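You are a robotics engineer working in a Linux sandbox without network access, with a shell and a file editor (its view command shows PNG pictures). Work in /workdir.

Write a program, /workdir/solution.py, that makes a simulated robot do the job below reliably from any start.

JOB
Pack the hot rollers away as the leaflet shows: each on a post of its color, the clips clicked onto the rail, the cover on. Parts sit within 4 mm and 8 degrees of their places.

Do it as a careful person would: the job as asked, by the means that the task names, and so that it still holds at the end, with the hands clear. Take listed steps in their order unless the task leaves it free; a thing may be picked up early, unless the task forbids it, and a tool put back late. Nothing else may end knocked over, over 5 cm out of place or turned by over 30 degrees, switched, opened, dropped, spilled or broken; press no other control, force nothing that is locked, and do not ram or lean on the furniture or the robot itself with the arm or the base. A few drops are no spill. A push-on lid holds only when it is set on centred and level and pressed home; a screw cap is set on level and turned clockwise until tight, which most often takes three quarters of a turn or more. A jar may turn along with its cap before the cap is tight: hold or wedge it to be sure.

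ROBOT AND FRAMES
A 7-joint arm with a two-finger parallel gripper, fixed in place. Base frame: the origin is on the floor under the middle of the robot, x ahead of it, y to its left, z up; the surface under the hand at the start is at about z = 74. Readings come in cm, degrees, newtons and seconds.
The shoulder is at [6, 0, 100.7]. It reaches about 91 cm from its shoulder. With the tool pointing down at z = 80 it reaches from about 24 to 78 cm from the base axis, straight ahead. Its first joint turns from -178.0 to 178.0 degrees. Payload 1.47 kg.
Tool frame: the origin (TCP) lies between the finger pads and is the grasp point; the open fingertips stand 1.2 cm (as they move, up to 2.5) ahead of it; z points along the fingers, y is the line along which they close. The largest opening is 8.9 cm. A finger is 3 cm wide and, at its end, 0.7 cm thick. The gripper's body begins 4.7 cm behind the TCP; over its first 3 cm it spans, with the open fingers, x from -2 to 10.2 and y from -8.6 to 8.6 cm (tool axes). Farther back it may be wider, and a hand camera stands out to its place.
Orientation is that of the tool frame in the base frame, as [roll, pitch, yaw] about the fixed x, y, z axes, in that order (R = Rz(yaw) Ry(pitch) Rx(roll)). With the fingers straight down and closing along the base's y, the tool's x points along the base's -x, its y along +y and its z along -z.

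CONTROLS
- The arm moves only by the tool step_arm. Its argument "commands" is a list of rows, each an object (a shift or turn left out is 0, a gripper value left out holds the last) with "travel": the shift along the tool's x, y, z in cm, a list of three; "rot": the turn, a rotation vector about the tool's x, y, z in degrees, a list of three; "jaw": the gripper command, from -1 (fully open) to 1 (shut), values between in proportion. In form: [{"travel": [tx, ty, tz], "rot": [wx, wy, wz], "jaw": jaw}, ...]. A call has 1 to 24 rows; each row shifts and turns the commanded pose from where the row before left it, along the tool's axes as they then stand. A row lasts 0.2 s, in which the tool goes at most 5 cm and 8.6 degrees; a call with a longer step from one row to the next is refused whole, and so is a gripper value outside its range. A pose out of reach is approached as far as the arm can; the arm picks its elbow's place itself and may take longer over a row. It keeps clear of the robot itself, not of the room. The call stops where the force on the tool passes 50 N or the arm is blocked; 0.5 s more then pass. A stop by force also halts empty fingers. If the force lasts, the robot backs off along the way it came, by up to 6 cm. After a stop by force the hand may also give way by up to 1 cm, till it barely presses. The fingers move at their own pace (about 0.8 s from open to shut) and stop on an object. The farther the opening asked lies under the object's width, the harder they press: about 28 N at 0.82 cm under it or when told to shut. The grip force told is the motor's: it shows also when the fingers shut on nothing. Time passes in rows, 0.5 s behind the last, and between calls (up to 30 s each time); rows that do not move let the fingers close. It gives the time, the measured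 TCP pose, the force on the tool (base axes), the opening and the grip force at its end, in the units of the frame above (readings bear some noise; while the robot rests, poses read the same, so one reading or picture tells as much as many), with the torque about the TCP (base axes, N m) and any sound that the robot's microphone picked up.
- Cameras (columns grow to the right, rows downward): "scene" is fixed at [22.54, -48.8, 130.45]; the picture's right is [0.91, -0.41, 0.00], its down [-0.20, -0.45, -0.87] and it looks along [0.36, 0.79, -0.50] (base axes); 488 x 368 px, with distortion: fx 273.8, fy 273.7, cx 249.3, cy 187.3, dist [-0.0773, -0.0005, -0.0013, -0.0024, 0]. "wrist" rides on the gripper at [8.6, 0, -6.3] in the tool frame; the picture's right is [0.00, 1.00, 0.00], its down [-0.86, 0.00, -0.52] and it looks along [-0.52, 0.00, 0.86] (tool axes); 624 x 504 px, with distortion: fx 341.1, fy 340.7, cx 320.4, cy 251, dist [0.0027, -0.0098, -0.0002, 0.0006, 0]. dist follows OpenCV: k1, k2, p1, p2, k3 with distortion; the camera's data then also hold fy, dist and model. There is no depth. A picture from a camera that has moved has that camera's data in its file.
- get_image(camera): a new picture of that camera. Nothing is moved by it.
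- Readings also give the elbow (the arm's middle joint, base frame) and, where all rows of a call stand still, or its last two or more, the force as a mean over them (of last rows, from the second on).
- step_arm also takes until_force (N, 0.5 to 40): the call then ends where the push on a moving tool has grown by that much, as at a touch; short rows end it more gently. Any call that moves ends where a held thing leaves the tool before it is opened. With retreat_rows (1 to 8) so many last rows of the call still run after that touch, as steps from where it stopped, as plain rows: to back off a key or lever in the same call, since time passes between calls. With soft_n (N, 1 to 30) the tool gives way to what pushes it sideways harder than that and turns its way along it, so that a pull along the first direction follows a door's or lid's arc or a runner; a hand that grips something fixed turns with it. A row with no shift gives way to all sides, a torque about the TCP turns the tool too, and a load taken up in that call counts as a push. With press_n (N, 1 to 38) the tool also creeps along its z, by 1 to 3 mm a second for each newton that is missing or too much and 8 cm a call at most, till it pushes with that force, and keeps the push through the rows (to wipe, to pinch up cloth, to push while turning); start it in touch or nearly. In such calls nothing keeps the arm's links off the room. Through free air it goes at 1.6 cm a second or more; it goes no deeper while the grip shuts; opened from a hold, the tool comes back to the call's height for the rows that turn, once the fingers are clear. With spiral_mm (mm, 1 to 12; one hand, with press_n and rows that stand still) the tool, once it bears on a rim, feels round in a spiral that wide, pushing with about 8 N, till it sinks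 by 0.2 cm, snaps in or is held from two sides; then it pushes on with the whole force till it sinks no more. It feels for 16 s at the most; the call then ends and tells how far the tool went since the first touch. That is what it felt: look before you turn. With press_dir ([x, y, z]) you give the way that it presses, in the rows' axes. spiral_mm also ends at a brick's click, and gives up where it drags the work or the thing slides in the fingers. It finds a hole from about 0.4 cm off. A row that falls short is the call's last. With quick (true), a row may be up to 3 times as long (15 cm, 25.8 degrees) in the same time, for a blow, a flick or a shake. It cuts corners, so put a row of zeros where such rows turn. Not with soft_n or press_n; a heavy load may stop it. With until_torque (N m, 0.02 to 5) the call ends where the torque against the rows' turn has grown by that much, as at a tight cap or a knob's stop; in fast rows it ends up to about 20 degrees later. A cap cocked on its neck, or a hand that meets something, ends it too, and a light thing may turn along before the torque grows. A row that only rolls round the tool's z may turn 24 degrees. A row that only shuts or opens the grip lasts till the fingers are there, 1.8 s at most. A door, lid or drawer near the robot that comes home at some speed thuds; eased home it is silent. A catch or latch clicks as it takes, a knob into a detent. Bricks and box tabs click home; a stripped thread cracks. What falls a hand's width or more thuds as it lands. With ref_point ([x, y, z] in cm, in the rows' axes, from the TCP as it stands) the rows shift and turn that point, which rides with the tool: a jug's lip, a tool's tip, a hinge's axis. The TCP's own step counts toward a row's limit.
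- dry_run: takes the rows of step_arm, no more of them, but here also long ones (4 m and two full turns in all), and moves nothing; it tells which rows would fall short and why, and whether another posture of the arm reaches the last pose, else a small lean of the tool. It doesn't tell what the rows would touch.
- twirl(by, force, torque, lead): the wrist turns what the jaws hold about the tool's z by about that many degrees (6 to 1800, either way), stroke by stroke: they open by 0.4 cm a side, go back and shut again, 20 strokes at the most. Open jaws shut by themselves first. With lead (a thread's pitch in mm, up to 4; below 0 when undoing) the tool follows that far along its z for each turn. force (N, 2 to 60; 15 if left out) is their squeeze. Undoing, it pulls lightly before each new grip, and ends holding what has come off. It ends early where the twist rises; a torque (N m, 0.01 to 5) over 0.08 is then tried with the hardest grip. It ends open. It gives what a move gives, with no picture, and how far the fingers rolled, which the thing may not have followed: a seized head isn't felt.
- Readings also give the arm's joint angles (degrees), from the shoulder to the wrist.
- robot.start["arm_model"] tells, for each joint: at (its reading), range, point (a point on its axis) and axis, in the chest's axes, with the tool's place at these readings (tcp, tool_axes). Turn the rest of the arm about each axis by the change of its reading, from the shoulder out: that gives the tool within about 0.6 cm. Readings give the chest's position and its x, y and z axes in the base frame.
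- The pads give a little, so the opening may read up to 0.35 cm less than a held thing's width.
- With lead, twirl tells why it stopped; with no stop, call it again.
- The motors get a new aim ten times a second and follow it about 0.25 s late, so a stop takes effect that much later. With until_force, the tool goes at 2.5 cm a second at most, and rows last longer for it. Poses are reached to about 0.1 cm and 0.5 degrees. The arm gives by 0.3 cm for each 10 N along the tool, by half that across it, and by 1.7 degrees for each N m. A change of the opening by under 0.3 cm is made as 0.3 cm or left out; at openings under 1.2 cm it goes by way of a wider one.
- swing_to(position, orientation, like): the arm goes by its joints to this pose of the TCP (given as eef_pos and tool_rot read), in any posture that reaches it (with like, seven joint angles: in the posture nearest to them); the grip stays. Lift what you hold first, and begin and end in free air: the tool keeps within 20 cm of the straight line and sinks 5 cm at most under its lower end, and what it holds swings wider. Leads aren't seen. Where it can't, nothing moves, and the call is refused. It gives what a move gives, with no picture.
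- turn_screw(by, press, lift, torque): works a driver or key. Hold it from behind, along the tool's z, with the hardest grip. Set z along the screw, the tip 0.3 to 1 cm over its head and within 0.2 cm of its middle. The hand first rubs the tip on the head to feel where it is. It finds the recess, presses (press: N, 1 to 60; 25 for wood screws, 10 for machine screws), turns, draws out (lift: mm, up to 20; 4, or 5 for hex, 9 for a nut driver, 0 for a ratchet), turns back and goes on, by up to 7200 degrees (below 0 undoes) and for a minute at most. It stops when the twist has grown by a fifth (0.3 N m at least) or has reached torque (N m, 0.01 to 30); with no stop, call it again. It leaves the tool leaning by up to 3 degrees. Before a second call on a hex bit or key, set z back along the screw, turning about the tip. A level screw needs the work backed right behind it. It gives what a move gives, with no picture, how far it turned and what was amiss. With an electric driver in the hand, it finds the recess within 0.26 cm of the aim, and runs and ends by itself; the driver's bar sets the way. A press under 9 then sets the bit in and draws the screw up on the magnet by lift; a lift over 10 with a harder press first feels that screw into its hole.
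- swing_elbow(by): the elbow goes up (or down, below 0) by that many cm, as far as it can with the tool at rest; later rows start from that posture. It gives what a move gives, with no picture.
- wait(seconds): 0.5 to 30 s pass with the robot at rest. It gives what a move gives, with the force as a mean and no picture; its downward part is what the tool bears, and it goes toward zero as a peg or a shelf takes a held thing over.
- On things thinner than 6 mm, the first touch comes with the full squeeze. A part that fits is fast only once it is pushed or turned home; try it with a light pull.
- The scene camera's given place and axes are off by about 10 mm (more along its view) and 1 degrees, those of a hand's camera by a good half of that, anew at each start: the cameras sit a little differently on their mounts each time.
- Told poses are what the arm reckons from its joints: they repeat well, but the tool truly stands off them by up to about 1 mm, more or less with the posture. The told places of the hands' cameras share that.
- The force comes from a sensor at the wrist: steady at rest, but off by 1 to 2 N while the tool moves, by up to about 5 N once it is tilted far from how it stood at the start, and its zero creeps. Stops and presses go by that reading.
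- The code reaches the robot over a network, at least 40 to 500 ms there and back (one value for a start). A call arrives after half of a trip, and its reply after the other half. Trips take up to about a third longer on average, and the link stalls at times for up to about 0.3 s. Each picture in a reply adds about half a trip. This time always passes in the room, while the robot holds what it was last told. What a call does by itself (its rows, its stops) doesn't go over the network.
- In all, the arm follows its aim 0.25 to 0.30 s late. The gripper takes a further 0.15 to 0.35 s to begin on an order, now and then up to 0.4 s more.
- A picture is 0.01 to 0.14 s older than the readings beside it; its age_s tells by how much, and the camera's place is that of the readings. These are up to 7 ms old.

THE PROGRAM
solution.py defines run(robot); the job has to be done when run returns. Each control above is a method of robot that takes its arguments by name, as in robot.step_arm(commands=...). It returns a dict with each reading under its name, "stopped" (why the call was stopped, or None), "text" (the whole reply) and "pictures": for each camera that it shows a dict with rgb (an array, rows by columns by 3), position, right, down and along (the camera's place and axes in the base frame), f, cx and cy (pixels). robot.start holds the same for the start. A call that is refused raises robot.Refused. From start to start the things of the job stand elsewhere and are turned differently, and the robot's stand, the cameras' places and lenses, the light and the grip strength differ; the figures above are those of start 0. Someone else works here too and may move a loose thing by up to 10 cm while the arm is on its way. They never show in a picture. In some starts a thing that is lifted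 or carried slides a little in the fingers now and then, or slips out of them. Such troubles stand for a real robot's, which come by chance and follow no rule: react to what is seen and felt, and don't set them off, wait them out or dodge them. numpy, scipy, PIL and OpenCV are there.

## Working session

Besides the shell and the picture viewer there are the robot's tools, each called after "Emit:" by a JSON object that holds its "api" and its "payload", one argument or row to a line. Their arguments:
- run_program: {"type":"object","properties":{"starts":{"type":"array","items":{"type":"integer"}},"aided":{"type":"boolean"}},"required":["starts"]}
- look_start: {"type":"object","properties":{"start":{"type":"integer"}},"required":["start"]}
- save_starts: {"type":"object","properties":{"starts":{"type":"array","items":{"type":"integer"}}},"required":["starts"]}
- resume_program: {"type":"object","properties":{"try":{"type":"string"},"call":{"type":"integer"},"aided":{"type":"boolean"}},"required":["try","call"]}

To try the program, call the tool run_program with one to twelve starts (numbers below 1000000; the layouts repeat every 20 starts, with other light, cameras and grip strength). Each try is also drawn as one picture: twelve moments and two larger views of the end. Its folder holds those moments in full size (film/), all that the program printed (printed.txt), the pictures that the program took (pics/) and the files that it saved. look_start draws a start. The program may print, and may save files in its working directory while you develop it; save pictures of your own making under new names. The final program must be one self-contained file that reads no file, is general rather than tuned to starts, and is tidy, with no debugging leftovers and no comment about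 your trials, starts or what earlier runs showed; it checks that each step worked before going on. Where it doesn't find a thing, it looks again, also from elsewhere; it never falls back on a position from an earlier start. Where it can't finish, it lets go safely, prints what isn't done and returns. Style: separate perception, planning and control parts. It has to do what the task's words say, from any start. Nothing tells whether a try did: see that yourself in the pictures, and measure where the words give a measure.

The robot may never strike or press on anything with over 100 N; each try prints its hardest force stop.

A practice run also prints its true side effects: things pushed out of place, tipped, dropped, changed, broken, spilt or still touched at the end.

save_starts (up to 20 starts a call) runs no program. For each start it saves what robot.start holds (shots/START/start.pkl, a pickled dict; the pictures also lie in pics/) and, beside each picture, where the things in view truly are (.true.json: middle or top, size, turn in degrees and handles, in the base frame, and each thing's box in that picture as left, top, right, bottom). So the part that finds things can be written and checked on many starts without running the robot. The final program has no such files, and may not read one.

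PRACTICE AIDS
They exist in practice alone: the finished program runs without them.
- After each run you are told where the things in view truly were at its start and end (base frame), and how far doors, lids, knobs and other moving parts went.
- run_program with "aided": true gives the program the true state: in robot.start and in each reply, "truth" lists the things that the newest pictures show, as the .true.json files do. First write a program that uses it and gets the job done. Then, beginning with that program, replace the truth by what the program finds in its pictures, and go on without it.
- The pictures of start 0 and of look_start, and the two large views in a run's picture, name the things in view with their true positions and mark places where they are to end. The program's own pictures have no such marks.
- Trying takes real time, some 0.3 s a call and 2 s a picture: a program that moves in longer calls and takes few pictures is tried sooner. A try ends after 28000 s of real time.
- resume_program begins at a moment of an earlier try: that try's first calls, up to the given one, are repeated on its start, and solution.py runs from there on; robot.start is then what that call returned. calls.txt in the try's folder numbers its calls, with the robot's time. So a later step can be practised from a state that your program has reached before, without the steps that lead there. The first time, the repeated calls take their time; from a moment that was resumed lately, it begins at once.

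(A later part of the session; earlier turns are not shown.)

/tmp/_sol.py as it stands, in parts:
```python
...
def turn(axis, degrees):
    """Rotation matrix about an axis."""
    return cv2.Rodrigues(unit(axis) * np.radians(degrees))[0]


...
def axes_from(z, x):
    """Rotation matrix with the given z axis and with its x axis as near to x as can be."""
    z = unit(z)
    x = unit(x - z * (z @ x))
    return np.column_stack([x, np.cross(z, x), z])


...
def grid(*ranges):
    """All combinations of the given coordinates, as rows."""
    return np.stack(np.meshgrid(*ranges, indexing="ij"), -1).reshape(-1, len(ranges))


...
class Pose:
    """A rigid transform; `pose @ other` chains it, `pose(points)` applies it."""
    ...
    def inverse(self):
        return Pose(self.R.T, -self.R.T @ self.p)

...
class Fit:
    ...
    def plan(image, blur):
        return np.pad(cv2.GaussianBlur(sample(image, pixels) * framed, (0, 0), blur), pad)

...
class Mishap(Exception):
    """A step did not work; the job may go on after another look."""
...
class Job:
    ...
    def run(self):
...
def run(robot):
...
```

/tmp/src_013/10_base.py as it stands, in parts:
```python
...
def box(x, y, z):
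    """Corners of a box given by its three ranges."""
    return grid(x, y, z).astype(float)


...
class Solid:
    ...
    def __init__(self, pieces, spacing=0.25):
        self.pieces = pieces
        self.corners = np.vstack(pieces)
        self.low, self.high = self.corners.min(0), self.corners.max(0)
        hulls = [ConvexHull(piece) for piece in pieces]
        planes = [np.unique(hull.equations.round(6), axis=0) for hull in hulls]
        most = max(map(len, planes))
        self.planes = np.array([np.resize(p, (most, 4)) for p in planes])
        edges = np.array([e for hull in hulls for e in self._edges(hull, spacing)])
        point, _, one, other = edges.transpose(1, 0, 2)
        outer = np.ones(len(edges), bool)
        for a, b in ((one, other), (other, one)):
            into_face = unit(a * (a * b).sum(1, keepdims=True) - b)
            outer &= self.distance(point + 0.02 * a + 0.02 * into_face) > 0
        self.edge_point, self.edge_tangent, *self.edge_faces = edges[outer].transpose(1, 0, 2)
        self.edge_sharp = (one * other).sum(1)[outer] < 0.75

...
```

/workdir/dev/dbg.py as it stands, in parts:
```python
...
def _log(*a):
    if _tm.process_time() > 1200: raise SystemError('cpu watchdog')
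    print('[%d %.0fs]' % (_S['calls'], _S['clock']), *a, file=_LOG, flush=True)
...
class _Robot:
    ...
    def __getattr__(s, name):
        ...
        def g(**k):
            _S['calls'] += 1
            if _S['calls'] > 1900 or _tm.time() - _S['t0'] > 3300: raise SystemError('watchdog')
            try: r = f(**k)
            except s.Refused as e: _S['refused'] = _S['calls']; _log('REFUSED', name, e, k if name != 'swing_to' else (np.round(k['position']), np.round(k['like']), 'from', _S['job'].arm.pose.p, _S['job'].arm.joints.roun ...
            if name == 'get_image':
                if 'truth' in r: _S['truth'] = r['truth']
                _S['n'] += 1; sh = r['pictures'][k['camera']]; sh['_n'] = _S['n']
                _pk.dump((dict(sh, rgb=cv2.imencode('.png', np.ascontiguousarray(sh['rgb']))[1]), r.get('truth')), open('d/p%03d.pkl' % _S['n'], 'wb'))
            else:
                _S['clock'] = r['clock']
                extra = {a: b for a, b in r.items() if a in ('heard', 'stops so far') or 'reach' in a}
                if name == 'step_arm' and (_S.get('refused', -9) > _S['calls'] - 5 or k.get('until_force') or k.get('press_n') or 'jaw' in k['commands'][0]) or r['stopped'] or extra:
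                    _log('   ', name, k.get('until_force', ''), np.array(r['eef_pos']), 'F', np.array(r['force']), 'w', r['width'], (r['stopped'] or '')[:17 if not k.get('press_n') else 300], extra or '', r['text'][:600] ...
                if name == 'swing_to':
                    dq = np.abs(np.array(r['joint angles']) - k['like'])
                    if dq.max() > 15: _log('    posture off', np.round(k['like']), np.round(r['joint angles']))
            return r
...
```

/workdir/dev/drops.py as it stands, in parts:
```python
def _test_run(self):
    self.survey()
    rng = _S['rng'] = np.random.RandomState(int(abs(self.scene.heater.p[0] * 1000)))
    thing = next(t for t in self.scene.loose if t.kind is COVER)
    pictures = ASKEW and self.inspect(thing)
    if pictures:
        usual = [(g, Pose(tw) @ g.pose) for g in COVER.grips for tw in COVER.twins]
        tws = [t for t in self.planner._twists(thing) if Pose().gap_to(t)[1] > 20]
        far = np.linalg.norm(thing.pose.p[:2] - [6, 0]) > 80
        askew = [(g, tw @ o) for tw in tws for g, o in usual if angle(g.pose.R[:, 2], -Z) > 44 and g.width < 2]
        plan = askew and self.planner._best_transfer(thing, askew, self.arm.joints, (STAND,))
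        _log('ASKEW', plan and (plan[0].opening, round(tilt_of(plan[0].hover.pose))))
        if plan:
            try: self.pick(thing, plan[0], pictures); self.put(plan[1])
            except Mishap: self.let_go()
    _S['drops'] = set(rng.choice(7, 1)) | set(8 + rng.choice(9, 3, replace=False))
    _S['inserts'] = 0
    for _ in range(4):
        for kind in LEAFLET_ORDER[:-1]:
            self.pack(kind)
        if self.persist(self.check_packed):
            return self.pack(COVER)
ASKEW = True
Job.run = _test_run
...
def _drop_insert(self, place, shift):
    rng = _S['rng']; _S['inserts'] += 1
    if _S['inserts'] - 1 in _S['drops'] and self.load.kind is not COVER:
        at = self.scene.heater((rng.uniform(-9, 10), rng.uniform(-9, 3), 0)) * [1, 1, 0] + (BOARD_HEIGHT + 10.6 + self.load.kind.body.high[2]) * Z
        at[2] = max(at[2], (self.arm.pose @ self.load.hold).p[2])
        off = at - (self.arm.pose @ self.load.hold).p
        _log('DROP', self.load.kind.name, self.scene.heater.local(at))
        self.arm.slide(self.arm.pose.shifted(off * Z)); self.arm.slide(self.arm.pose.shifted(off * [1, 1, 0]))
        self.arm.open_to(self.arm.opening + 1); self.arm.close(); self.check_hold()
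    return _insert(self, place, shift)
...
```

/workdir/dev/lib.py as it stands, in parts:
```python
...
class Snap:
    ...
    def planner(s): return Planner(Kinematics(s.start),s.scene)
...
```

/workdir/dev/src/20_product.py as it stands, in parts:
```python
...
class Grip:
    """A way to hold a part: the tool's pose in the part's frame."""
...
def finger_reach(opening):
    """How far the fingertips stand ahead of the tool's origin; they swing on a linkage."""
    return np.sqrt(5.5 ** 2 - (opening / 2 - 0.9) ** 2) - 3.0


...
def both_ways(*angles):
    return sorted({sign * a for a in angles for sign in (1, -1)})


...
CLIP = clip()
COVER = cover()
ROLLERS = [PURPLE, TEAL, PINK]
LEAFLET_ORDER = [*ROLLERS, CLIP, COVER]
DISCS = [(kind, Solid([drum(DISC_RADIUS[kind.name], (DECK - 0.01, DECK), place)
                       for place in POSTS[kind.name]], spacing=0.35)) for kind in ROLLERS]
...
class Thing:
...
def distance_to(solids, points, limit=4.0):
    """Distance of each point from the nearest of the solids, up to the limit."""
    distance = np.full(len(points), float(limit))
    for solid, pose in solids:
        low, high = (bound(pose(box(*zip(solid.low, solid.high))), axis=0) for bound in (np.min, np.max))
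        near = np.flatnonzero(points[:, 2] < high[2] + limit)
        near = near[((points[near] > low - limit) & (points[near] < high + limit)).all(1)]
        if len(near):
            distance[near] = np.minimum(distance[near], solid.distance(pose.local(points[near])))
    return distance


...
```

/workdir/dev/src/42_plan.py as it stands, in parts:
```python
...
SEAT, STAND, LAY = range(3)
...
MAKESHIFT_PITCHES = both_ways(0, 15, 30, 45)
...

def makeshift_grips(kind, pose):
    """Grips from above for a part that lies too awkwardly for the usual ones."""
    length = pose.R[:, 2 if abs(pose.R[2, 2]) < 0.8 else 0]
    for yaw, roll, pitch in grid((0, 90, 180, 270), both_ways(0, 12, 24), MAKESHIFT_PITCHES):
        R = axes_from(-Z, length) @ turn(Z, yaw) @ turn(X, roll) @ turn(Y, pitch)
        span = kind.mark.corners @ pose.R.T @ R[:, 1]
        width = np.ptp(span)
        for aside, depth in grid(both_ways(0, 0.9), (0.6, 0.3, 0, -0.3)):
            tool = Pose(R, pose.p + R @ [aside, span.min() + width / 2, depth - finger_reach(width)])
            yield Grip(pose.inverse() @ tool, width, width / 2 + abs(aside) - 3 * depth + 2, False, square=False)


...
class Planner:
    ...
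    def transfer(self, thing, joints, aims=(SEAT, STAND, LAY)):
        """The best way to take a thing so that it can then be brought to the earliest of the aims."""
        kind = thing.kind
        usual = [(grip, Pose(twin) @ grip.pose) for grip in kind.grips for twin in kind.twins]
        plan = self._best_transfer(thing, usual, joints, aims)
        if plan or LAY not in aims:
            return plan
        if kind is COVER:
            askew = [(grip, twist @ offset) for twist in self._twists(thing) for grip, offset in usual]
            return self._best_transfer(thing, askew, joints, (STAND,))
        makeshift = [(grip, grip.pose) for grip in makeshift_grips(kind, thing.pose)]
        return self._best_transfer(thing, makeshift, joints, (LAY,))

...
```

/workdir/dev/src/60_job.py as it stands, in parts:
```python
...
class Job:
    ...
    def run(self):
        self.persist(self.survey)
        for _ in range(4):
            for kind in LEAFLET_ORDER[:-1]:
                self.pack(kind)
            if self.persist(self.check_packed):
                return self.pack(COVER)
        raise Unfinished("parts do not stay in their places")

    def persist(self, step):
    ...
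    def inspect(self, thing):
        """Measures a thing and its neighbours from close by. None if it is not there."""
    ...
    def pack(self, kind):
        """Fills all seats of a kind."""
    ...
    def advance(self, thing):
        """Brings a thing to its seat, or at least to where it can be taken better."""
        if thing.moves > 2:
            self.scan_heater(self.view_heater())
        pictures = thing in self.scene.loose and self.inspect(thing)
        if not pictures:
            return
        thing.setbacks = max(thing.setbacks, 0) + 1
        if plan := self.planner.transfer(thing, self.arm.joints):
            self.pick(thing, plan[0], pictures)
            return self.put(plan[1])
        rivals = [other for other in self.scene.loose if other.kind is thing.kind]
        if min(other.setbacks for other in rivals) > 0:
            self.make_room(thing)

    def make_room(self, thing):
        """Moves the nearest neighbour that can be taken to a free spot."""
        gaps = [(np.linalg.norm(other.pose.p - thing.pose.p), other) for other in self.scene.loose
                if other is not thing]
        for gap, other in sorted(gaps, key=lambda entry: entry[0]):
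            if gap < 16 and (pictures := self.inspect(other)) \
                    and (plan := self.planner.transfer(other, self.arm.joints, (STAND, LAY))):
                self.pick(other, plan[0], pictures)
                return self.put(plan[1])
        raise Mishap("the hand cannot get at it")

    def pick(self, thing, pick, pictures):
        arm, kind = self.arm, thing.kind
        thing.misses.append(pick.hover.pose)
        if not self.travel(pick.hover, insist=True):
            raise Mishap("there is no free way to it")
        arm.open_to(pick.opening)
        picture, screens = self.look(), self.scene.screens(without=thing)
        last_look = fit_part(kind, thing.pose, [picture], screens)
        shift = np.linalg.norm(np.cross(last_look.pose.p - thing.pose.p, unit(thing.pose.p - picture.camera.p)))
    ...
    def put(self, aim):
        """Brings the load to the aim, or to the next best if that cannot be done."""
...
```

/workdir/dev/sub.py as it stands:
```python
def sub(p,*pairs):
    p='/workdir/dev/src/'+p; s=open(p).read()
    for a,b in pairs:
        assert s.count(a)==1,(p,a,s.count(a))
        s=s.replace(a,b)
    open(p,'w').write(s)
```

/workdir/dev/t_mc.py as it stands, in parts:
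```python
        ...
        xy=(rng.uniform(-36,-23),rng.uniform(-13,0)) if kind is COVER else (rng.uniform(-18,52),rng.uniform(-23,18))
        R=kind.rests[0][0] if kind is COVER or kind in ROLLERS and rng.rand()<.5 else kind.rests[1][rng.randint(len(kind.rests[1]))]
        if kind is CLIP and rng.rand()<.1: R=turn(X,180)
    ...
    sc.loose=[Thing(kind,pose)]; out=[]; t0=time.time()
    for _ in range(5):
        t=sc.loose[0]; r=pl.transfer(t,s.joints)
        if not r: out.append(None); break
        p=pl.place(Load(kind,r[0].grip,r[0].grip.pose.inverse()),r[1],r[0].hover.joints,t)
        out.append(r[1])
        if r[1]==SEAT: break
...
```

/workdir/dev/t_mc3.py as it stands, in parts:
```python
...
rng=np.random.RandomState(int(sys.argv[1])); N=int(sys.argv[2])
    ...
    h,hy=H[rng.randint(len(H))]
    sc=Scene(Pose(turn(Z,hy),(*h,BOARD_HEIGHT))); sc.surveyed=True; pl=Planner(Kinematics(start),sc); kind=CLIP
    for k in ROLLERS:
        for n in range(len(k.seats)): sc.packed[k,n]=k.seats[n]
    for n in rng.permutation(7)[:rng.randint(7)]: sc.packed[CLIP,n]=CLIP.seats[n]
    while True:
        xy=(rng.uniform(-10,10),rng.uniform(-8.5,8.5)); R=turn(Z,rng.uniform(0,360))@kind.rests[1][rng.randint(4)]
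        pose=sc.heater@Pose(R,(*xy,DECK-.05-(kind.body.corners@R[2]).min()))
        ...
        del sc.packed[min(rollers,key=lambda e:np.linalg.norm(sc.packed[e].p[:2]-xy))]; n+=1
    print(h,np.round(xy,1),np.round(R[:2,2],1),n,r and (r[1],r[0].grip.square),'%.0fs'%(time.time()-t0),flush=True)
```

```bash
cd /workdir; python - <<'E'
exec(open('/workdir/dev/sub.py').read())
sub('42_plan.py',('''def makeshift_grips(kind, pose):
    """Grips from above for a part that lies too awkwardly for the usual ones."""
    length = pose.R[:, 2 if abs(pose.R[2, 2]) < 0.8 else 0]
    for yaw, roll, pitch in grid((0, 90, 180, 270), both_ways(0, 12, 24), MAKESHIFT_PITCHES):
        R = axes_from(-Z, length) @ turn(Z, yaw) @ turn(X, roll) @ turn(Y, pitch)
        span = kind.mark.corners @ pose.R.T @ R[:, 1]
        width = np.ptp(span)
        for aside, depth in grid(both_ways(0, 0.9), (0.6, 0.3, 0, -0.3)):
            tool = Pose(R, pose.p + R @ [aside, span.min() + width / 2, depth - finger_reach(width)])
            yield Grip(pose.inverse() @ tool, width, width / 2 + abs(aside) - 3 * depth + 2, False, square=False)
''','''def makeshift_grips(kind, pose, lane):
    """Grips from above for a part that lies too awkwardly for the usual ones.

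    The fingers are lined up with the part, or else with the `lane` between the heater's posts.
    """
    length = pose.R[:, 2 if abs(pose.R[2, 2]) < 0.8 else 0]
    ways = [(axes_from(-Z, length) @ turn(Z, yaw) @ turn(X, roll) @ turn(Y, pitch), both_ways(0, 0.9), 2)
            for yaw, roll, pitch in grid((0, 90, 180, 270), both_ways(0, 12, 24), MAKESHIFT_PITCHES)]
    ways += [(axes_from(-Z, lane) @ turn(Z, yaw), np.linspace(-1.2, 1.2, 9), 3) for yaw in range(0, 360, 15)]
    for R, asides, cost in ways:
        span = kind.mark.corners @ pose.R.T @ R[:, 1]
        width = np.ptp(span)
        for aside, depth in grid(asides, (0.6, 0.3, 0, -0.3)):
            tool = Pose(R, pose.p + R @ [aside, span.min() + width / 2, depth - finger_reach(width)])
            yield Grip(pose.inverse() @ tool, width, cost + width / 2 + abs(aside) - 3 * depth, False, square=False)
'''),('''makeshift_grips(kind, thing.pose)]''','''makeshift_grips(kind, thing.pose, self.scene.heater.R[:, 0])]'''))
sub('60_job.py',('''        for _ in range(4):
            for kind in LEAFLET_ORDER[:-1]:
                self.pack(kind)
            if self.persist(self.check_packed):
''','''        for _ in range(5):
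            for kind in CONTENTS:
                self.pack(kind)
            if not any(map(self.scene.free_seats, CONTENTS)) and self.persist(self.check_packed):
'''),('''        rivals = [other for other in self.scene.loose if other.kind is thing.kind]
        if min(other.setbacks for other in rivals) > 0:
            self.make_room(thing)

    def make_room(self, thing):
        """Moves the nearest neighbour that can be taken to a free spot."""
        gaps = [(np.linalg.norm(other.pose.p - thing.pose.p), other) for other in self.scene.loose
                if other is not thing]
        for gap, other in sorted(gaps, key=lambda entry: entry[0]):
            if gap < 16 and (pictures := self.inspect(other)) \\
                    and (plan := self.planner.transfer(other, self.arm.joints, (STAND, LAY))):
                self.pick(other, plan[0], pictures)
                return self.put(plan[1])
        raise Mishap("the hand cannot get at it")
''','''        rivals = [other for other in self.scene.loose if other.kind is thing.kind]
        if thing.setbacks > 1 or min(other.setbacks for other in rivals) > 0:
            self.make_room(thing)

    def make_room(self, thing):
        """Moves the nearest neighbour that can be taken to a free spot, be it a roller that is packed already."""
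        scene = self.scene
        neighbours = [(other, None) for other in scene.loose if other is not thing and other.moves < 2]
        neighbours += [(Thing(kind, scene.heater @ pose), (kind, seat))
                       for (kind, seat), pose in scene.packed.items() if kind in ROLLERS]
        gaps = [np.linalg.norm(other.pose.p - thing.pose.p) for other, _ in neighbours]
        for number in np.argsort(gaps):
            other, entry = neighbours[number]
            if gaps[number] > (9 if entry else 16):
                continue
            if scene.packed.pop(entry, None):
                scene.loose.append(other)
            if other in scene.loose and (pictures := self.inspect(other)) \\
                    and (plan := self.planner.transfer(other, self.arm.joints, (STAND, LAY))):
                self.pick(other, plan[0], pictures)
                return self.put(plan[1])
        raise Mishap("the hand cannot get at it")
'''))
sub('20_product.py',('''LEAFLET_ORDER = [*ROLLERS, CLIP, COVER]
''','''CONTENTS = [*ROLLERS, CLIP]
LEAFLET_ORDER = [*CONTENTS, COVER]
'''))
s=open('/workdir/dev/t_mc3.py').read()
s=s.replace("kind=CLIP\n    for k in ROLLERS:\n        for n in range(len(k.seats)): sc.packed[k,n]=k.seats[n]\n    for n in rng.permutation(7)[:rng.randint(7)]: sc.packed[CLIP,n]=CLIP.seats[n]",
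"kind=CLIP if len(sys.argv)<4 else ROLLERS[rng.randint(3)]\n    for k in CONTENTS[:CONTENTS.index(kind)]:\n        for n in range(len(k.seats)): sc.packed[k,n]=k.seats[n]\n    for n in rng.permutation(len(kind.seats))[:rng.randint(len(kind.seats))]: sc.packed[kind,n]=kind.seats[n]")
s=s.replace("kind.rests[1][rng.randint(4)]","kind.rests[1][rng.randint(len(kind.rests[1]))]").replace("print(h,","print(kind.name[:4],h,")
open('/workdir/dev/t_mc3.py','w').write(s)
E
(timeout 450 python dev/t_mc3.py 1 30 > /tmp/a.txt 2>&1 &) ; timeout 450 python dev/t_mc3.py 2 30 r > /tmp/b.txt 2>&1; sleep 5; cat /tmp/a.txt /tmp/b.txt | grep -v " 0 (" ; wc -l /tmp/a.txt /tmp/b.txt
```

```text
clip (19, 49) [-4.   1.4] [0.9 0.4] 2 (2, False) 60s
clip (59, 41) [-4.4 -2.5] [-0.8  0.6] 2 (2, False) 41s
   6 /tmp/a.txt
  30 /tmp/b.txt
  36 total
```

```bash
cd /workdir; cat /tmp/a.txt; awk '{print $NF}' /tmp/b.txt | tr '\n' ' '; pgrep -fa t_mc3; cat > /tmp/prof.py <<'E'
import cProfile,pstats,sys
sys.argv=['x','1','3']
cProfile.run(open('/workdir/dev/t_mc3.py').read(),'/tmp/p.out')
pstats.Stats('/tmp/p.out').sort_stats('cumtime').print_stats(14)
E
timeout 400 python /tmp/prof.py | cut -c1-130 | tail -24
```

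```text
clip (26.9, 56.6) [ 8.2 -3.5] [1.  0.2] 0 (2, False) 7s
clip (19, 49) [-4.   1.4] [0.9 0.4] 2 (2, False) 60s
clip (19, 49) [3.8 2.5] [0.8 0.6] 0 (2, True) 1s
clip (59, 41) [-2.6  2.2] [-1.   0.2] 0 (2, False) 7s
clip (54, 36) [-0.3  1.8] [1.  0.3] 0 (2, False) 11s
clip (59, 41) [-4.4 -2.5] [-0.8  0.6] 2 (2, False) 41s
2s 5s 1s 3s 11s 4s 5s 4s 9s 2s 9s 5s 2s 2s 6s 3s 10s 6s 7s 5s 3s 7s 5s 3s 4s 5s 0s 3s 1s 14s 9257 timeout 450 python dev/t_mc3.py 1 30
Fri Jan  1 01:23:47 2027    /tmp/p.out

         71548714 function calls (71521228 primitive calls) in 92.944 seconds

   Ordered by: cumulative time
   List reduced from 2640 to 14 due to restriction <14>

   ncalls  tottime  percall  cumtime  percall filename:lineno(function)
    542/1    0.008    0.000   92.963   92.963 {built-in method builtins.exec}
     11/5    0.017    0.002   91.302   18.260 /tmp/_sol.py:1302(transfer)
     15/9    0.097    0.006   91.018   10.113 /tmp/_sol.py:1321(_best_transfer)
     6288    0.026    0.000   84.993    0.014 /tmp/_sol.py:1332(<lambda>)
     6288    0.157    0.000   84.967    0.014 /tmp/_sol.py:1350(_first_clear)
    50140    0.374    0.000   83.016    0.002 /tmp/_sol.py:1188(slack)
    24991    0.119    0.000   80.165    0.003 /tmp/_sol.py:1207(column_clear)
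    50190    9.518    0.000   80.051    0.002 /tmp/_sol.py:456(distance_to)
    50000    0.064    0.000   78.699    0.002 /tmp/_sol.py:1210(<genexpr>)
    26222    0.018    0.000   78.698    0.003 {built-in method builtins.all}
  1009896    2.025    0.000   34.513    0.000 /tmp/_sol.py:460(<genexpr>)
   217033    0.689    0.000   30.868    0.000 /tmp/_sol.py:162(distance)
   673472    0.446    0.000   27.947    0.000 /tmp/_sol.py:106(box)
   682059    1.594    0.000   27.430    0.000 /tmp/_sol.py:63(grid)
```

```bash
cd /workdir; cat /tmp/a.txt | tail -n +7; pkill -f t_mc3; python - <<'E'
exec(open('/workdir/dev/sub.py').read())
sub('10_base.py',('''        self.low, self.high = self.corners.min(0), self.corners.max(0)
''','''        self.low, self.high = self.corners.min(0), self.corners.max(0)
        self.bounds = box(*zip(self.low, self.high))
'''))
sub('20_product.py',('''        low, high = (bound(pose(box(*zip(solid.low, solid.high))), axis=0) for bound in (np.min, np.max))
        near = np.flatnonzero(points[:, 2] < high[2] + limit)
        near = near[((points[near] > low - limit) & (points[near] < high + limit)).all(1)]
''','''        bounds = pose(solid.bounds)
        low, high = bounds.min(0) - limit, bounds.max(0) + limit
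        near = np.flatnonzero(points[:, 2] < high[2])
        near = near[((points[near] > low) & (points[near] < high)).all(1)]
'''))
s=open('/workdir/dev/drops.py').read()
s=s.replace("ASKEW = True","ASKEW = False").replace("""    _S['drops'] = set(rng.choice(7, 1)) | set(8 + rng.choice(9, 3, replace=False))
    _S['inserts'] = 0
    for _ in range(4):
        for kind in LEAFLET_ORDER[:-1]:
            self.pack(kind)
        if self.persist(self.check_packed):
            return self.pack(COVER)
""","""    _S['drops'] = {rng.randint(2, 7), *(7 + rng.choice(7, 2, replace=False))}
    self.survey = lambda: None
    _real_run(self)
_real_run = Job.run
TIME_BUDGET = 3600
""").replace("""rng = _S['rng']; _S['inserts'] += 1
    if _S['inserts'] - 1 in _S['drops'] and self.load.kind is not COVER:
        at = self.scene.heater((rng.uniform(-9, 10), rng.uniform(-9, 3), 0))""","""rng = _S['rng']; n = len(self.scene.packed)
    if n in _S['drops'] and self.load.kind is not COVER:
        _S['drops'].remove(n)
        at = self.scene.heater((rng.uniform(-8, 6), rng.uniform(-4.5, 2.5), 0))""")
open('/workdir/dev/drops.py','w').write(s)
E
sed -i 's/_tm.process_time() > 1200/_tm.process_time() > 1800/; s/> 3300: raise/> 5000: raise/' dev/dbg.py; tail -22 dev/drops.py; dev/build.sh dev/dbg.py dev/drops.py
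```

```text
clip (54, 36) [-3.9 -3.2] [-1.   0.1] 2 (2, False) 57s
clip (19, 49) [3.9 3.2] [-0.4 -0.9] 1 (2, False) 34s
clip (59, 41) [3.8 1.8] [ 0.6 -0.8] 1 (2, False) 25s
clip (26.9, 56.6) [3.9 0.9] [ 0.6 -0.8] 0 (2, False) 5s
clip (26.9, 56.6) [ 6.8 -3.3] [ 1.  -0.1] 0 (2, False) 10s
            try: self.pick(thing, plan[0], pictures); self.put(plan[1])
            except Mishap: self.let_go()
    _S['drops'] = {rng.randint(2, 7), *(7 + rng.choice(7, 2, replace=False))}
    self.survey = lambda: None
    _real_run(self)
_real_run = Job.run
TIME_BUDGET = 3600
ASKEW = False
Job.run = _test_run
_insert = Job.insert
def _drop_insert(self, place, shift):
    rng = _S['rng']; n = len(self.scene.packed)
    if n in _S['drops'] and self.load.kind is not COVER:
        _S['drops'].remove(n)
        at = self.scene.heater((rng.uniform(-8, 6), rng.uniform(-4.5, 2.5), 0)) * [1, 1, 0] + (BOARD_HEIGHT + 10.6 + self.load.kind.body.high[2]) * Z
        at[2] = max(at[2], (self.arm.pose @ self.load.hold).p[2])
        off = at - (self.arm.pose @ self.load.hold).p
        _log('DROP', self.load.kind.name, self.scene.heater.local(at))
        self.arm.slide(self.arm.pose.shifted(off * Z)); self.arm.slide(self.arm.pose.shifted(off * [1, 1, 0]))
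        self.arm.open_to(self.arm.opening + 1); self.arm.close(); self.check_hold()
    return _insert(self, place, shift)
Job.insert = _drop_insert
2048 solution.py
```

Emit:
{"api": "run_program", "payload": {
  "starts": [228,232,234,238,222,227],
  "aided": true
}}

```text
start 228: the program ran to its end; ended at 2234 s after 1034 calls; force stops 0; side effects: none; picture: runs/018_start228/film.png
truly, at the start (base frame, cm): large purple roller middle [52.6, 9.5, 78.0], turned -153.0 degrees; large purple roller middle [52.8, 22.8, 78.0], turned 90.0 degrees; medium teal roller middle [57.7, 22.6, 78.0], turned -107.0 degrees; medium teal roller middle [40.8, 34.7, 78.0], turned 60.0 degrees; small pink roller middle [50.8, 16.9, 78.0], turned -132.0 degrees; small pink roller middle [46.0, 6.6, 78.0], turned 170.0 degrees; small pink roller middle [68.0, 18.8, 78.0], turned 65.0 degrees; clear cover middle [51.4, 68.1, 79.8], turned -62.0 degrees; claw clip middle [42.3, 6.1, 75.8], turned 176.0 degrees; claw clip middle [57.1, 27.1, 75.8], turned 104.0 degrees; claw clip middle [40.1, 17.6, 75.8], turned -131.0 degrees; claw clip middle [37.5, 12.4, 75.2], turned -176.0 degrees; claw clip middle [64.0, 4.8, 75.8], turned 67.0 degrees; claw clip middle [69.0, 0.8, 75.3], turned -90.0 degrees; claw clip middle [40.7, 40.7, 75.8], turned 97.0 degrees; roller heater middle [59.0, 41.0, 79.1], turned -90.0 degrees
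truly, at the end (base frame, cm): large purple roller middle [64.0, 42.3, 81.6], turned -63.0 degrees; large purple roller middle [63.9, 48.6, 81.6], turned 23.0 degrees; medium teal roller middle [64.1, 33.8, 81.6], turned -96.0 degrees; medium teal roller middle [58.6, 33.7, 81.6], turned 40.0 degrees; small pink roller middle [58.4, 38.9, 81.6], turned -121.0 degrees; small pink roller middle [58.4, 48.9, 81.6], turned -79.0 degrees; small pink roller middle [58.4, 43.9, 81.6], turned 87.0 degrees; clear cover middle [59.1, 41.0, 83.4], turned 90.0 degrees; claw clip middle [53.5, 35.5, 80.7], turned 91.0 degrees; claw clip middle [53.4, 43.9, 80.7], turned -89.0 degrees; claw clip middle [53.4, 49.5, 80.7], turned -89.0 degrees; claw clip middle [53.4, 41.1, 80.7], turned -89.0 degrees; claw clip middle [53.4, 46.7, 80.7], turned -89.0 degrees; claw clip middle [53.4, 38.3, 80.7], turned -89.0 degrees; claw clip middle [53.5, 32.7, 80.7], turned 91.0 degrees; roller heater middle [59.0, 41.1, 79.1], turned -90.0 degrees
pink roller: it has slipped out; looking again
clip: it has slipped out; looking again
clip: it has slipped out; looking again
clip: it has slipped out; looking again
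clip: it has slipped out; looking again
clip: it has slipped out; looking again
The rollers and clips are packed and the cover is on.

start 232: the program ran to its end; ended at 2009 s after 1034 calls; force stops 0; side effects: none; picture: runs/018_start232/film.png
truly, at the start (base frame, cm): large purple roller middle [48.8, 26.5, 78.0], turned -171.0 degrees; large purple roller middle [61.7, 8.8, 78.0], turned -110.0 degrees; medium teal roller middle [34.2, 38.8, 78.0], turned 179.0 degrees; medium teal roller middle [68.2, 14.8, 78.0], turned 111.0 degrees; small pink roller middle [54.9, 10.4, 78.0], turned 107.0 degrees; small pink roller middle [45.9, 12.3, 78.0], turned 155.0 degrees; small pink roller middle [47.3, 5.6, 77.1], turned -2.0 degrees; clear cover middle [50.0, 74.0, 79.8], turned -33.0 degrees; claw clip middle [35.3, 26.8, 75.8], turned 174.0 degrees; claw clip middle [39.2, 11.1, 75.8], turned -10.0 degrees; claw clip middle [48.9, 20.5, 75.8], turned 166.0 degrees; claw clip middle [31.8, 21.5, 74.9], turned 164.0 degrees; claw clip middle [35.3, 33.1, 75.8], turned 1.0 degrees; claw clip middle [32.9, 11.8, 75.3], turned 176.0 degrees; claw clip middle [52.7, 16.3, 75.8], turned -37.0 degrees
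truly, at the end (base frame, cm): large purple roller middle [58.9, 53.5, 81.6], turned -152.0 degrees; large purple roller middle [58.9, 47.3, 81.6], turned -141.0 degrees; medium teal roller middle [53.6, 38.7, 81.6], turned 162.0 degrees; medium teal roller middle [59.0, 38.6, 81.6], turned 142.0 degrees; small pink roller middle [53.4, 53.9, 81.6], turned 167.0 degrees; small pink roller middle [53.4, 48.9, 81.6], turned -174.0 degrees; small pink roller middle [53.3, 43.9, 81.6], turned 35.0 degrees; clear cover middle [54.0, 46.1, 83.4], turned 90.0 degrees; claw clip middle [48.4, 37.7, 80.7], turned -90.0 degrees; claw clip middle [48.4, 48.9, 80.7], turned -90.0 degrees; claw clip middle [48.4, 46.1, 80.7], turned 91.0 degrees; claw clip middle [48.4, 54.5, 80.7], turned 90.0 degrees; claw clip middle [48.4, 40.5, 80.7], turned 90.0 degrees; claw clip middle [48.4, 51.7, 80.7], turned -89.0 degrees; claw clip middle [48.4, 43.3, 80.7], turned 90.0 degrees; roller heater middle [54.0, 46.1, 79.1], turned -90.0 degrees
truly, parts that move: red mailer left inner wall turns from 90 (shut) to 0 (open) degrees: 0 at the start, 0 to 0 on the way, 0 at the end
teal roller: it has slipped out; looking again
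clip: it has slipped out; looking again
clip: it has slipped out; looking again
clip: it has slipped out; looking again
clip: it has slipped out; looking again
clip: it has slipped out; looking again
The rollers and clips are packed and the cover is on.

start 234: the program ran to its end; ended at 2026 s after 969 calls; force stops 0; side effects: none; picture: runs/018_start234/film.png
truly, at the start (base frame, cm): large purple roller middle [65.3, 9.9, 78.0], turned -179.0 degrees; large purple roller middle [59.3, 11.4, 78.0], turned 46.0 degrees; medium teal roller middle [42.5, 29.3, 78.0], turned -41.0 degrees; medium teal roller middle [38.7, 43.4, 78.0], turned -179.0 degrees; small pink roller middle [54.4, 20.9, 78.0], turned 12.0 degrees; small pink roller middle [45.9, 9.2, 78.0], turned -147.0 degrees; small pink roller middle [35.6, 20.3, 78.0], turned 34.0 degrees; clear cover middle [45.4, 77.3, 79.8], turned -49.0 degrees; claw clip middle [41.4, 48.2, 75.8], turned 17.0 degrees; claw clip middle [36.7, 9.8, 75.8], turned -20.0 degrees; claw clip middle [41.4, 54.5, 75.8], turned -162.0 degrees; claw clip middle [52.2, 31.7, 75.8], turned 120.0 degrees; claw clip middle [70.6, 14.0, 75.8], turned -78.0 degrees; claw clip middle [66.0, 17.9, 75.8], turned -63.0 degrees; claw clip middle [39.3, 14.5, 75.8], turned -24.0 degrees; red mailer left inner wall middle [58.3, -32.3, 74.1], turned to 0.0 degrees (shut 90.0, open 0.0)
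truly, at the end (base frame, cm): large purple roller middle [58.9, 53.4, 81.6], turned -2.0 degrees; large purple roller middle [59.0, 47.3, 81.6], turned 151.0 degrees; medium teal roller middle [53.6, 38.6, 81.6], turned -38.0 degrees; medium teal roller middle [59.0, 38.6, 81.6], turned 151.0 degrees; small pink roller middle [53.4, 43.9, 81.6], turned 30.0 degrees; small pink roller middle [53.4, 48.8, 81.6], turned -123.0 degrees; small pink roller middle [53.4, 53.8, 81.6], turned 123.0 degrees; clear cover middle [54.1, 45.9, 83.4], turned -90.0 degrees; claw clip middle [48.4, 48.8, 80.7], turned 89.0 degrees; claw clip middle [48.4, 43.2, 80.7], turned -89.0 degrees; claw clip middle [48.4, 37.6, 80.7], turned 90.0 degrees; claw clip middle [48.4, 46.0, 80.7], turned 90.0 degrees; claw clip middle [48.4, 51.6, 80.7], turned -90.0 degrees; claw clip middle [48.4, 54.4, 80.7], turned -90.0 degrees; claw clip middle [48.4, 40.4, 80.7], turned -89.0 degrees; roller heater middle [54.0, 46.0, 79.1], turned -90.0 degrees
truly, parts that move: red mailer left inner wall turns from 90 (shut) to 0 (open) degrees: 0 at the start, 0 to 0 on the way, 0 at the end
teal roller: it has slipped out; looking again
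clip: it has slipped out; looking again
clip: it has slipped out; looking again
clip: it has slipped out; looking again
The rollers and clips are packed and the cover is on.

start 238: the program ran to its end; ended at 3065 s after 1123 calls; force stops 0; side effects: none; picture: runs/018_start238/film.png
truly, at the start (base frame, cm): large purple roller middle [54.3, 40.4, 78.0], turned 74.0 degrees; large purple roller middle [56.0, 46.7, 78.0], turned -61.0 degrees; medium teal roller middle [43.1, 52.6, 78.0], turned 171.0 degrees; medium teal roller middle [57.0, 33.1, 78.0], turned -50.0 degrees; small pink roller middle [52.4, 53.8, 78.0], turned 137.0 degrees; small pink roller middle [57.6, 52.7, 78.0], turned 165.0 degrees; small pink roller middle [49.9, 64.1, 78.0], turned -77.0 degrees; clear cover middle [-13.1, 40.1, 79.8], turned -5.0 degrees; claw clip middle [34.0, 44.3, 75.8], turned 133.0 degrees; claw clip middle [20.1, 33.1, 75.8], turned -136.0 degrees; claw clip middle [13.7, 34.9, 75.8], turned 16.0 degrees; claw clip middle [57.4, 60.3, 75.8], turned 48.0 degrees; claw clip middle [31.4, 27.3, 75.2], turned -76.0 degrees; claw clip middle [41.3, 29.3, 75.8], turned -105.0 degrees; claw clip middle [38.9, 42.8, 75.8], turned -171.0 degrees; roller heater middle [19.0, 49.0, 79.1], turned 0.0 degrees
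truly, at the end (base frame, cm): large purple roller middle [16.2, 51.3, 81.6], turned 101.0 degrees; large purple roller middle [10.0, 51.5, 81.6], turned -15.0 degrees; medium teal roller middle [24.7, 50.9, 81.6], turned -179.0 degrees; medium teal roller middle [37.9, 46.9, 78.0], turned -52.0 degrees; small pink roller middle [12.3, 45.8, 79.6], turned 158.0 degrees; small pink roller middle [9.4, 45.9, 81.6], turned -78.0 degrees; small pink roller middle [39.8, 36.8, 78.0], turned 50.0 degrees; clear cover middle [-13.1, 40.1, 79.8], turned -5.0 degrees; claw clip middle [25.3, 40.3, 80.7], turned 178.0 degrees; claw clip middle [19.7, 40.5, 80.7], turned -3.0 degrees; claw clip middle [22.5, 40.4, 80.7], turned -3.0 degrees; claw clip middle [16.9, 40.6, 80.7], turned -2.0 degrees; claw clip middle [14.1, 40.8, 80.7], turned -3.0 degrees; claw clip middle [8.5, 41.0, 80.7], turned -2.0 degrees; claw clip middle [21.0, 43.0, 79.4], turned -116.0 degrees; roller heater middle [17.1, 46.2, 79.1], turned -3.0 degrees
pink roller: it has slipped out; looking again
pink roller: it has slipped out; looking again
pink roller: the fingers met something on the way down; looking again
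pink roller: the fingers met something on the way down; looking again
pink roller: the fingers met something on the way down; looking again
pink roller: the fingers met something on the way down; looking again
pink roller: it has slipped out; looking again
clip: it has slipped out; looking again
clip: it has slipped out; looking again
clip: it has slipped out; looking again
clip: the hand cannot get at it; looking again
clip: the hand cannot get at it; looking again
clip: the hand cannot get at it; looking again
clip: the hand cannot get at it; looking again
clip: the hand cannot get at it; looking again
clip: the hand cannot get at it; looking again
clip: the hand cannot get at it; looking again
clip: the hand cannot get at it; looking again
clip: the hand cannot get at it; looking again
clip: the hand cannot get at it; looking again
clip: the hand cannot get at it; looking again
clip: the hand cannot get at it; looking again
clip: the hand cannot get at it; looking again
clip: the hand cannot get at it; looking again
clip: the hand cannot get at it; looking again
clip: the hand cannot get at it; looking again
clip: the hand cannot get at it; looking again
clip: the hand cannot get at it; looking again
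clip: the hand cannot get at it; looking again
Stopped: too many attempts at a clip. Not packed: 2 x teal roller, 2 x pink roller, 1 x clip, 1 x cover.

start 222: the program ran to its end; ended at 1867 s after 933 calls; force stops 0; side effects: none; picture: runs/018_start222/film.png
truly, at the start (base frame, cm): large purple roller middle [54.0, -56.3, 78.0], turned 165.0 degrees; large purple roller middle [50.6, -48.3, 78.0], turned -96.0 degrees; medium teal roller middle [37.4, -41.9, 78.0], turned -132.0 degrees; medium teal roller middle [45.2, -40.7, 78.0], turned -86.0 degrees; small pink roller middle [25.1, -48.6, 78.0], turned 69.0 degrees; small pink roller middle [30.2, -30.9, 78.0], turned -110.0 degrees; small pink roller middle [57.9, -44.7, 78.0], turned -102.0 degrees; clear cover middle [44.3, 14.9, 79.8], turned 180.0 degrees; claw clip middle [28.7, -15.7, 75.8], turned 32.0 degrees; claw clip middle [26.6, -59.2, 75.3], turned -91.0 degrees; claw clip middle [31.6, -55.4, 75.8], turned -152.0 degrees; claw clip middle [47.1, -56.2, 75.8], turned -45.0 degrees; claw clip middle [32.1, -47.0, 75.8], turned 154.0 degrees; claw clip middle [24.7, -33.9, 75.8], turned 145.0 degrees; claw clip middle [27.3, -22.1, 75.8], turned 94.0 degrees; leaflet middle [65.4, -19.0, 88.2], turned -90.0 degrees
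truly, at the end (base frame, cm): large purple roller middle [49.0, -11.5, 81.6], turned 77.0 degrees; large purple roller middle [49.0, -17.7, 81.6], turned -69.0 degrees; medium teal roller middle [48.9, -26.3, 81.6], turned -105.0 degrees; medium teal roller middle [43.6, -26.4, 81.6], turned -74.0 degrees; small pink roller middle [43.4, -11.1, 81.6], turned 128.0 degrees; small pink roller middle [43.3, -16.1, 81.6], turned -100.0 degrees; small pink roller middle [43.3, -21.1, 81.6], turned -48.0 degrees; clear cover middle [44.1, -19.1, 83.4], turned 90.0 degrees; claw clip middle [38.4, -16.1, 80.7], turned 90.0 degrees; claw clip middle [38.4, -21.7, 80.7], turned 90.0 degrees; claw clip middle [38.4, -10.5, 80.7], turned -91.0 degrees; claw clip middle [38.4, -27.3, 80.7], turned -90.0 degrees; claw clip middle [38.4, -18.9, 80.7], turned 89.0 degrees; claw clip middle [38.4, -24.5, 80.7], turned -90.0 degrees; claw clip middle [38.4, -13.3, 80.7], turned 90.0 degrees; roller heater middle [44.0, -18.9, 79.1], turned -90.0 degrees
truly, parts that move: red mailer left inner wall turns from 90 (shut) to 0 (open) degrees: 0 at the start, 0 to 0 on the way, 0 at the end
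teal roller: it has slipped out; looking again
clip: it has slipped out; looking again
clip: it has slipped out; looking again
The rollers and clips are packed and the cover is on.

start 227: the program ran to its end; ended at 3284 s after 1506 calls; force stops 0; side effects: none; picture: runs/018_start227/film.png
truly, at the start (base frame, cm): large purple roller middle [50.4, 29.2, 78.0], turned -62.0 degrees; large purple roller middle [41.2, 24.6, 78.0], turned 50.0 degrees; medium teal roller middle [51.9, 9.2, 78.0], turned -69.0 degrees; medium teal roller middle [38.4, 10.0, 78.0], turned 6.0 degrees; small pink roller middle [65.8, 17.3, 77.1], turned 72.0 degrees; small pink roller middle [63.6, 21.4, 78.0], turned 155.0 degrees; small pink roller middle [67.9, 26.7, 78.0], turned 162.0 degrees; clear cover middle [7.6, 56.6, 79.8], turned 62.0 degrees; claw clip middle [32.9, 16.9, 75.8], turned 91.0 degrees; claw clip middle [54.5, 15.5, 75.8], turned -33.0 degrees; claw clip middle [44.8, 21.4, 75.8], turned -24.0 degrees; claw clip middle [26.4, 24.5, 75.8], turned -90.0 degrees; claw clip middle [65.3, 34.5, 75.8], turned -35.0 degrees; claw clip middle [18.8, 36.1, 75.8], turned -64.0 degrees; claw clip middle [46.6, 26.4, 75.8], turned 35.0 degrees
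truly, at the end (base frame, cm): large purple roller middle [66.5, 21.0, 81.9], turned -59.0 degrees; large purple roller middle [64.5, 26.8, 82.3], turned 44.0 degrees; medium teal roller middle [69.5, 12.9, 81.3], turned -64.0 degrees; medium teal roller middle [64.4, 11.1, 81.9], turned 11.0 degrees; small pink roller middle [50.8, 20.6, 76.0], turned 39.0 degrees; small pink roller middle [62.4, 15.9, 82.3], turned 163.0 degrees; small pink roller middle [51.4, 13.3, 78.0], turned -29.0 degrees; clear cover middle [7.6, 56.6, 79.8], turned 62.0 degrees; claw clip middle [38.5, 31.7, 76.7], turned -40.0 degrees; claw clip middle [31.3, 41.6, 76.7], turned 160.0 degrees; claw clip middle [40.0, 19.0, 76.7], turned 140.0 degrees; claw clip middle [57.0, 16.3, 82.2], turned 110.0 degrees; claw clip middle [58.9, 11.0, 81.8], turned 110.0 degrees; claw clip middle [58.9, 20.7, 80.9], turned -45.0 degrees; claw clip middle [59.8, 8.4, 81.6], turned 110.0 degrees; roller heater middle [62.0, 18.2, 79.9], turned -70.0 degrees
truly, parts that move: red mailer left inner wall turns from 90 (shut) to 0 (open) degrees: 0 at the start, 0 to 0 on the way, 0 at the end
pink roller: it has slipped out; looking again
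clip: it has slipped out; looking again
clip: it has slipped out; looking again
clip: the heater is not to be seen; looking again
clip: the heater is not to be seen; looking again
clip: the fingers closed to 2.6 cm; looking again
clip: the fingers closed to 2.6 cm; looking again
Stopped: too many attempts at a clip. Not packed: 2 x pink roller, 1 x clip, 1 x cover.
```

```bash
cd /workdir; cp solution.py dev/last_dev.py; for r in 227 238; do echo == $r; grep -h "DROP\|REFIND\|LET GO" runs/018_start$r/log.txt | grep -v "cannot get" | cut -c1-100 | head -16; done
```

```text
== 227
[145 300s] DROP pink roller [-7.67 -1.28 14.25]
[149 307s] LET GO <run_path>.Mishap: it has slipped out
[269 563s] DROP clip [-4.54 -3.83 12.4 ]
[273 569s] LET GO <run_path>.Mishap: it has slipped out
[472 984s] DROP clip [-7.36 -1.4  12.4 ]
[476 992s] LET GO <run_path>.Mishap: it has slipped out
[725 1594s] r143 REFIND 0.41 n116 [87.25  5.72 74.88]
[731 1606s] r144 REFIND 0.54 n88 [64.23 18.45 74.96]
[738 1620s] r145 REFIND 0.42 n209 [63.72 18.58 75.01]
[738 1620s] LET GO <run_path>.Mishap: the heater is not to be seen
[744 1632s] r146 REFIND 0.33 n173 [53.69 12.19 74.85]
[751 1645s] r147 REFIND 0.40 n264 [63.36 18.8  75.2 ]
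[757 1658s] r148 REFIND 0.22 n92 [68.52 76.81 74.9 ]
[757 1658s] LET GO <run_path>.Mishap: the heater is not to be seen
[764 1672s] r149 REFIND 0.11 n197 [61.75 21.51 74.93]
[770 1684s] r150 REFIND 0.55 n126 [71.46 13.65 74.91]
== 238
[173 328s] DROP pink roller [-3.13 -4.3  14.16]
[177 334s] LET GO <run_path>.Mishap: it has slipped out
[226 444s] LET GO <run_path>.Mishap: it has slipped out
[244 486s] LET GO <run_path>.Mishap: the fingers met something on the way down
[257 521s] LET GO <run_path>.Mishap: the fingers met something on the way down
[269 552s] LET GO <run_path>.Mishap: the fingers met something on the way down
[284 596s] LET GO <run_path>.Mishap: the fingers met something on the way down
[302 643s] LET GO <run_path>.Mishap: it has slipped out
[323 693s] r066 REFIND 0.86 n141 [17.2  46.34 74.88]
[441 921s] DROP clip [ 4.84 -2.86 12.41]
[445 927s] LET GO <run_path>.Mishap: it has slipped out
[487 1022s] LET GO <run_path>.Mishap: it has slipped out
[741 1519s] DROP clip [ 5.49 -2.33 12.41]
[745 1524s] LET GO <run_path>.Mishap: it has slipped out
[1123 3065s] LET GO <run_path>.Unfinished: too many attempts at a clip
```

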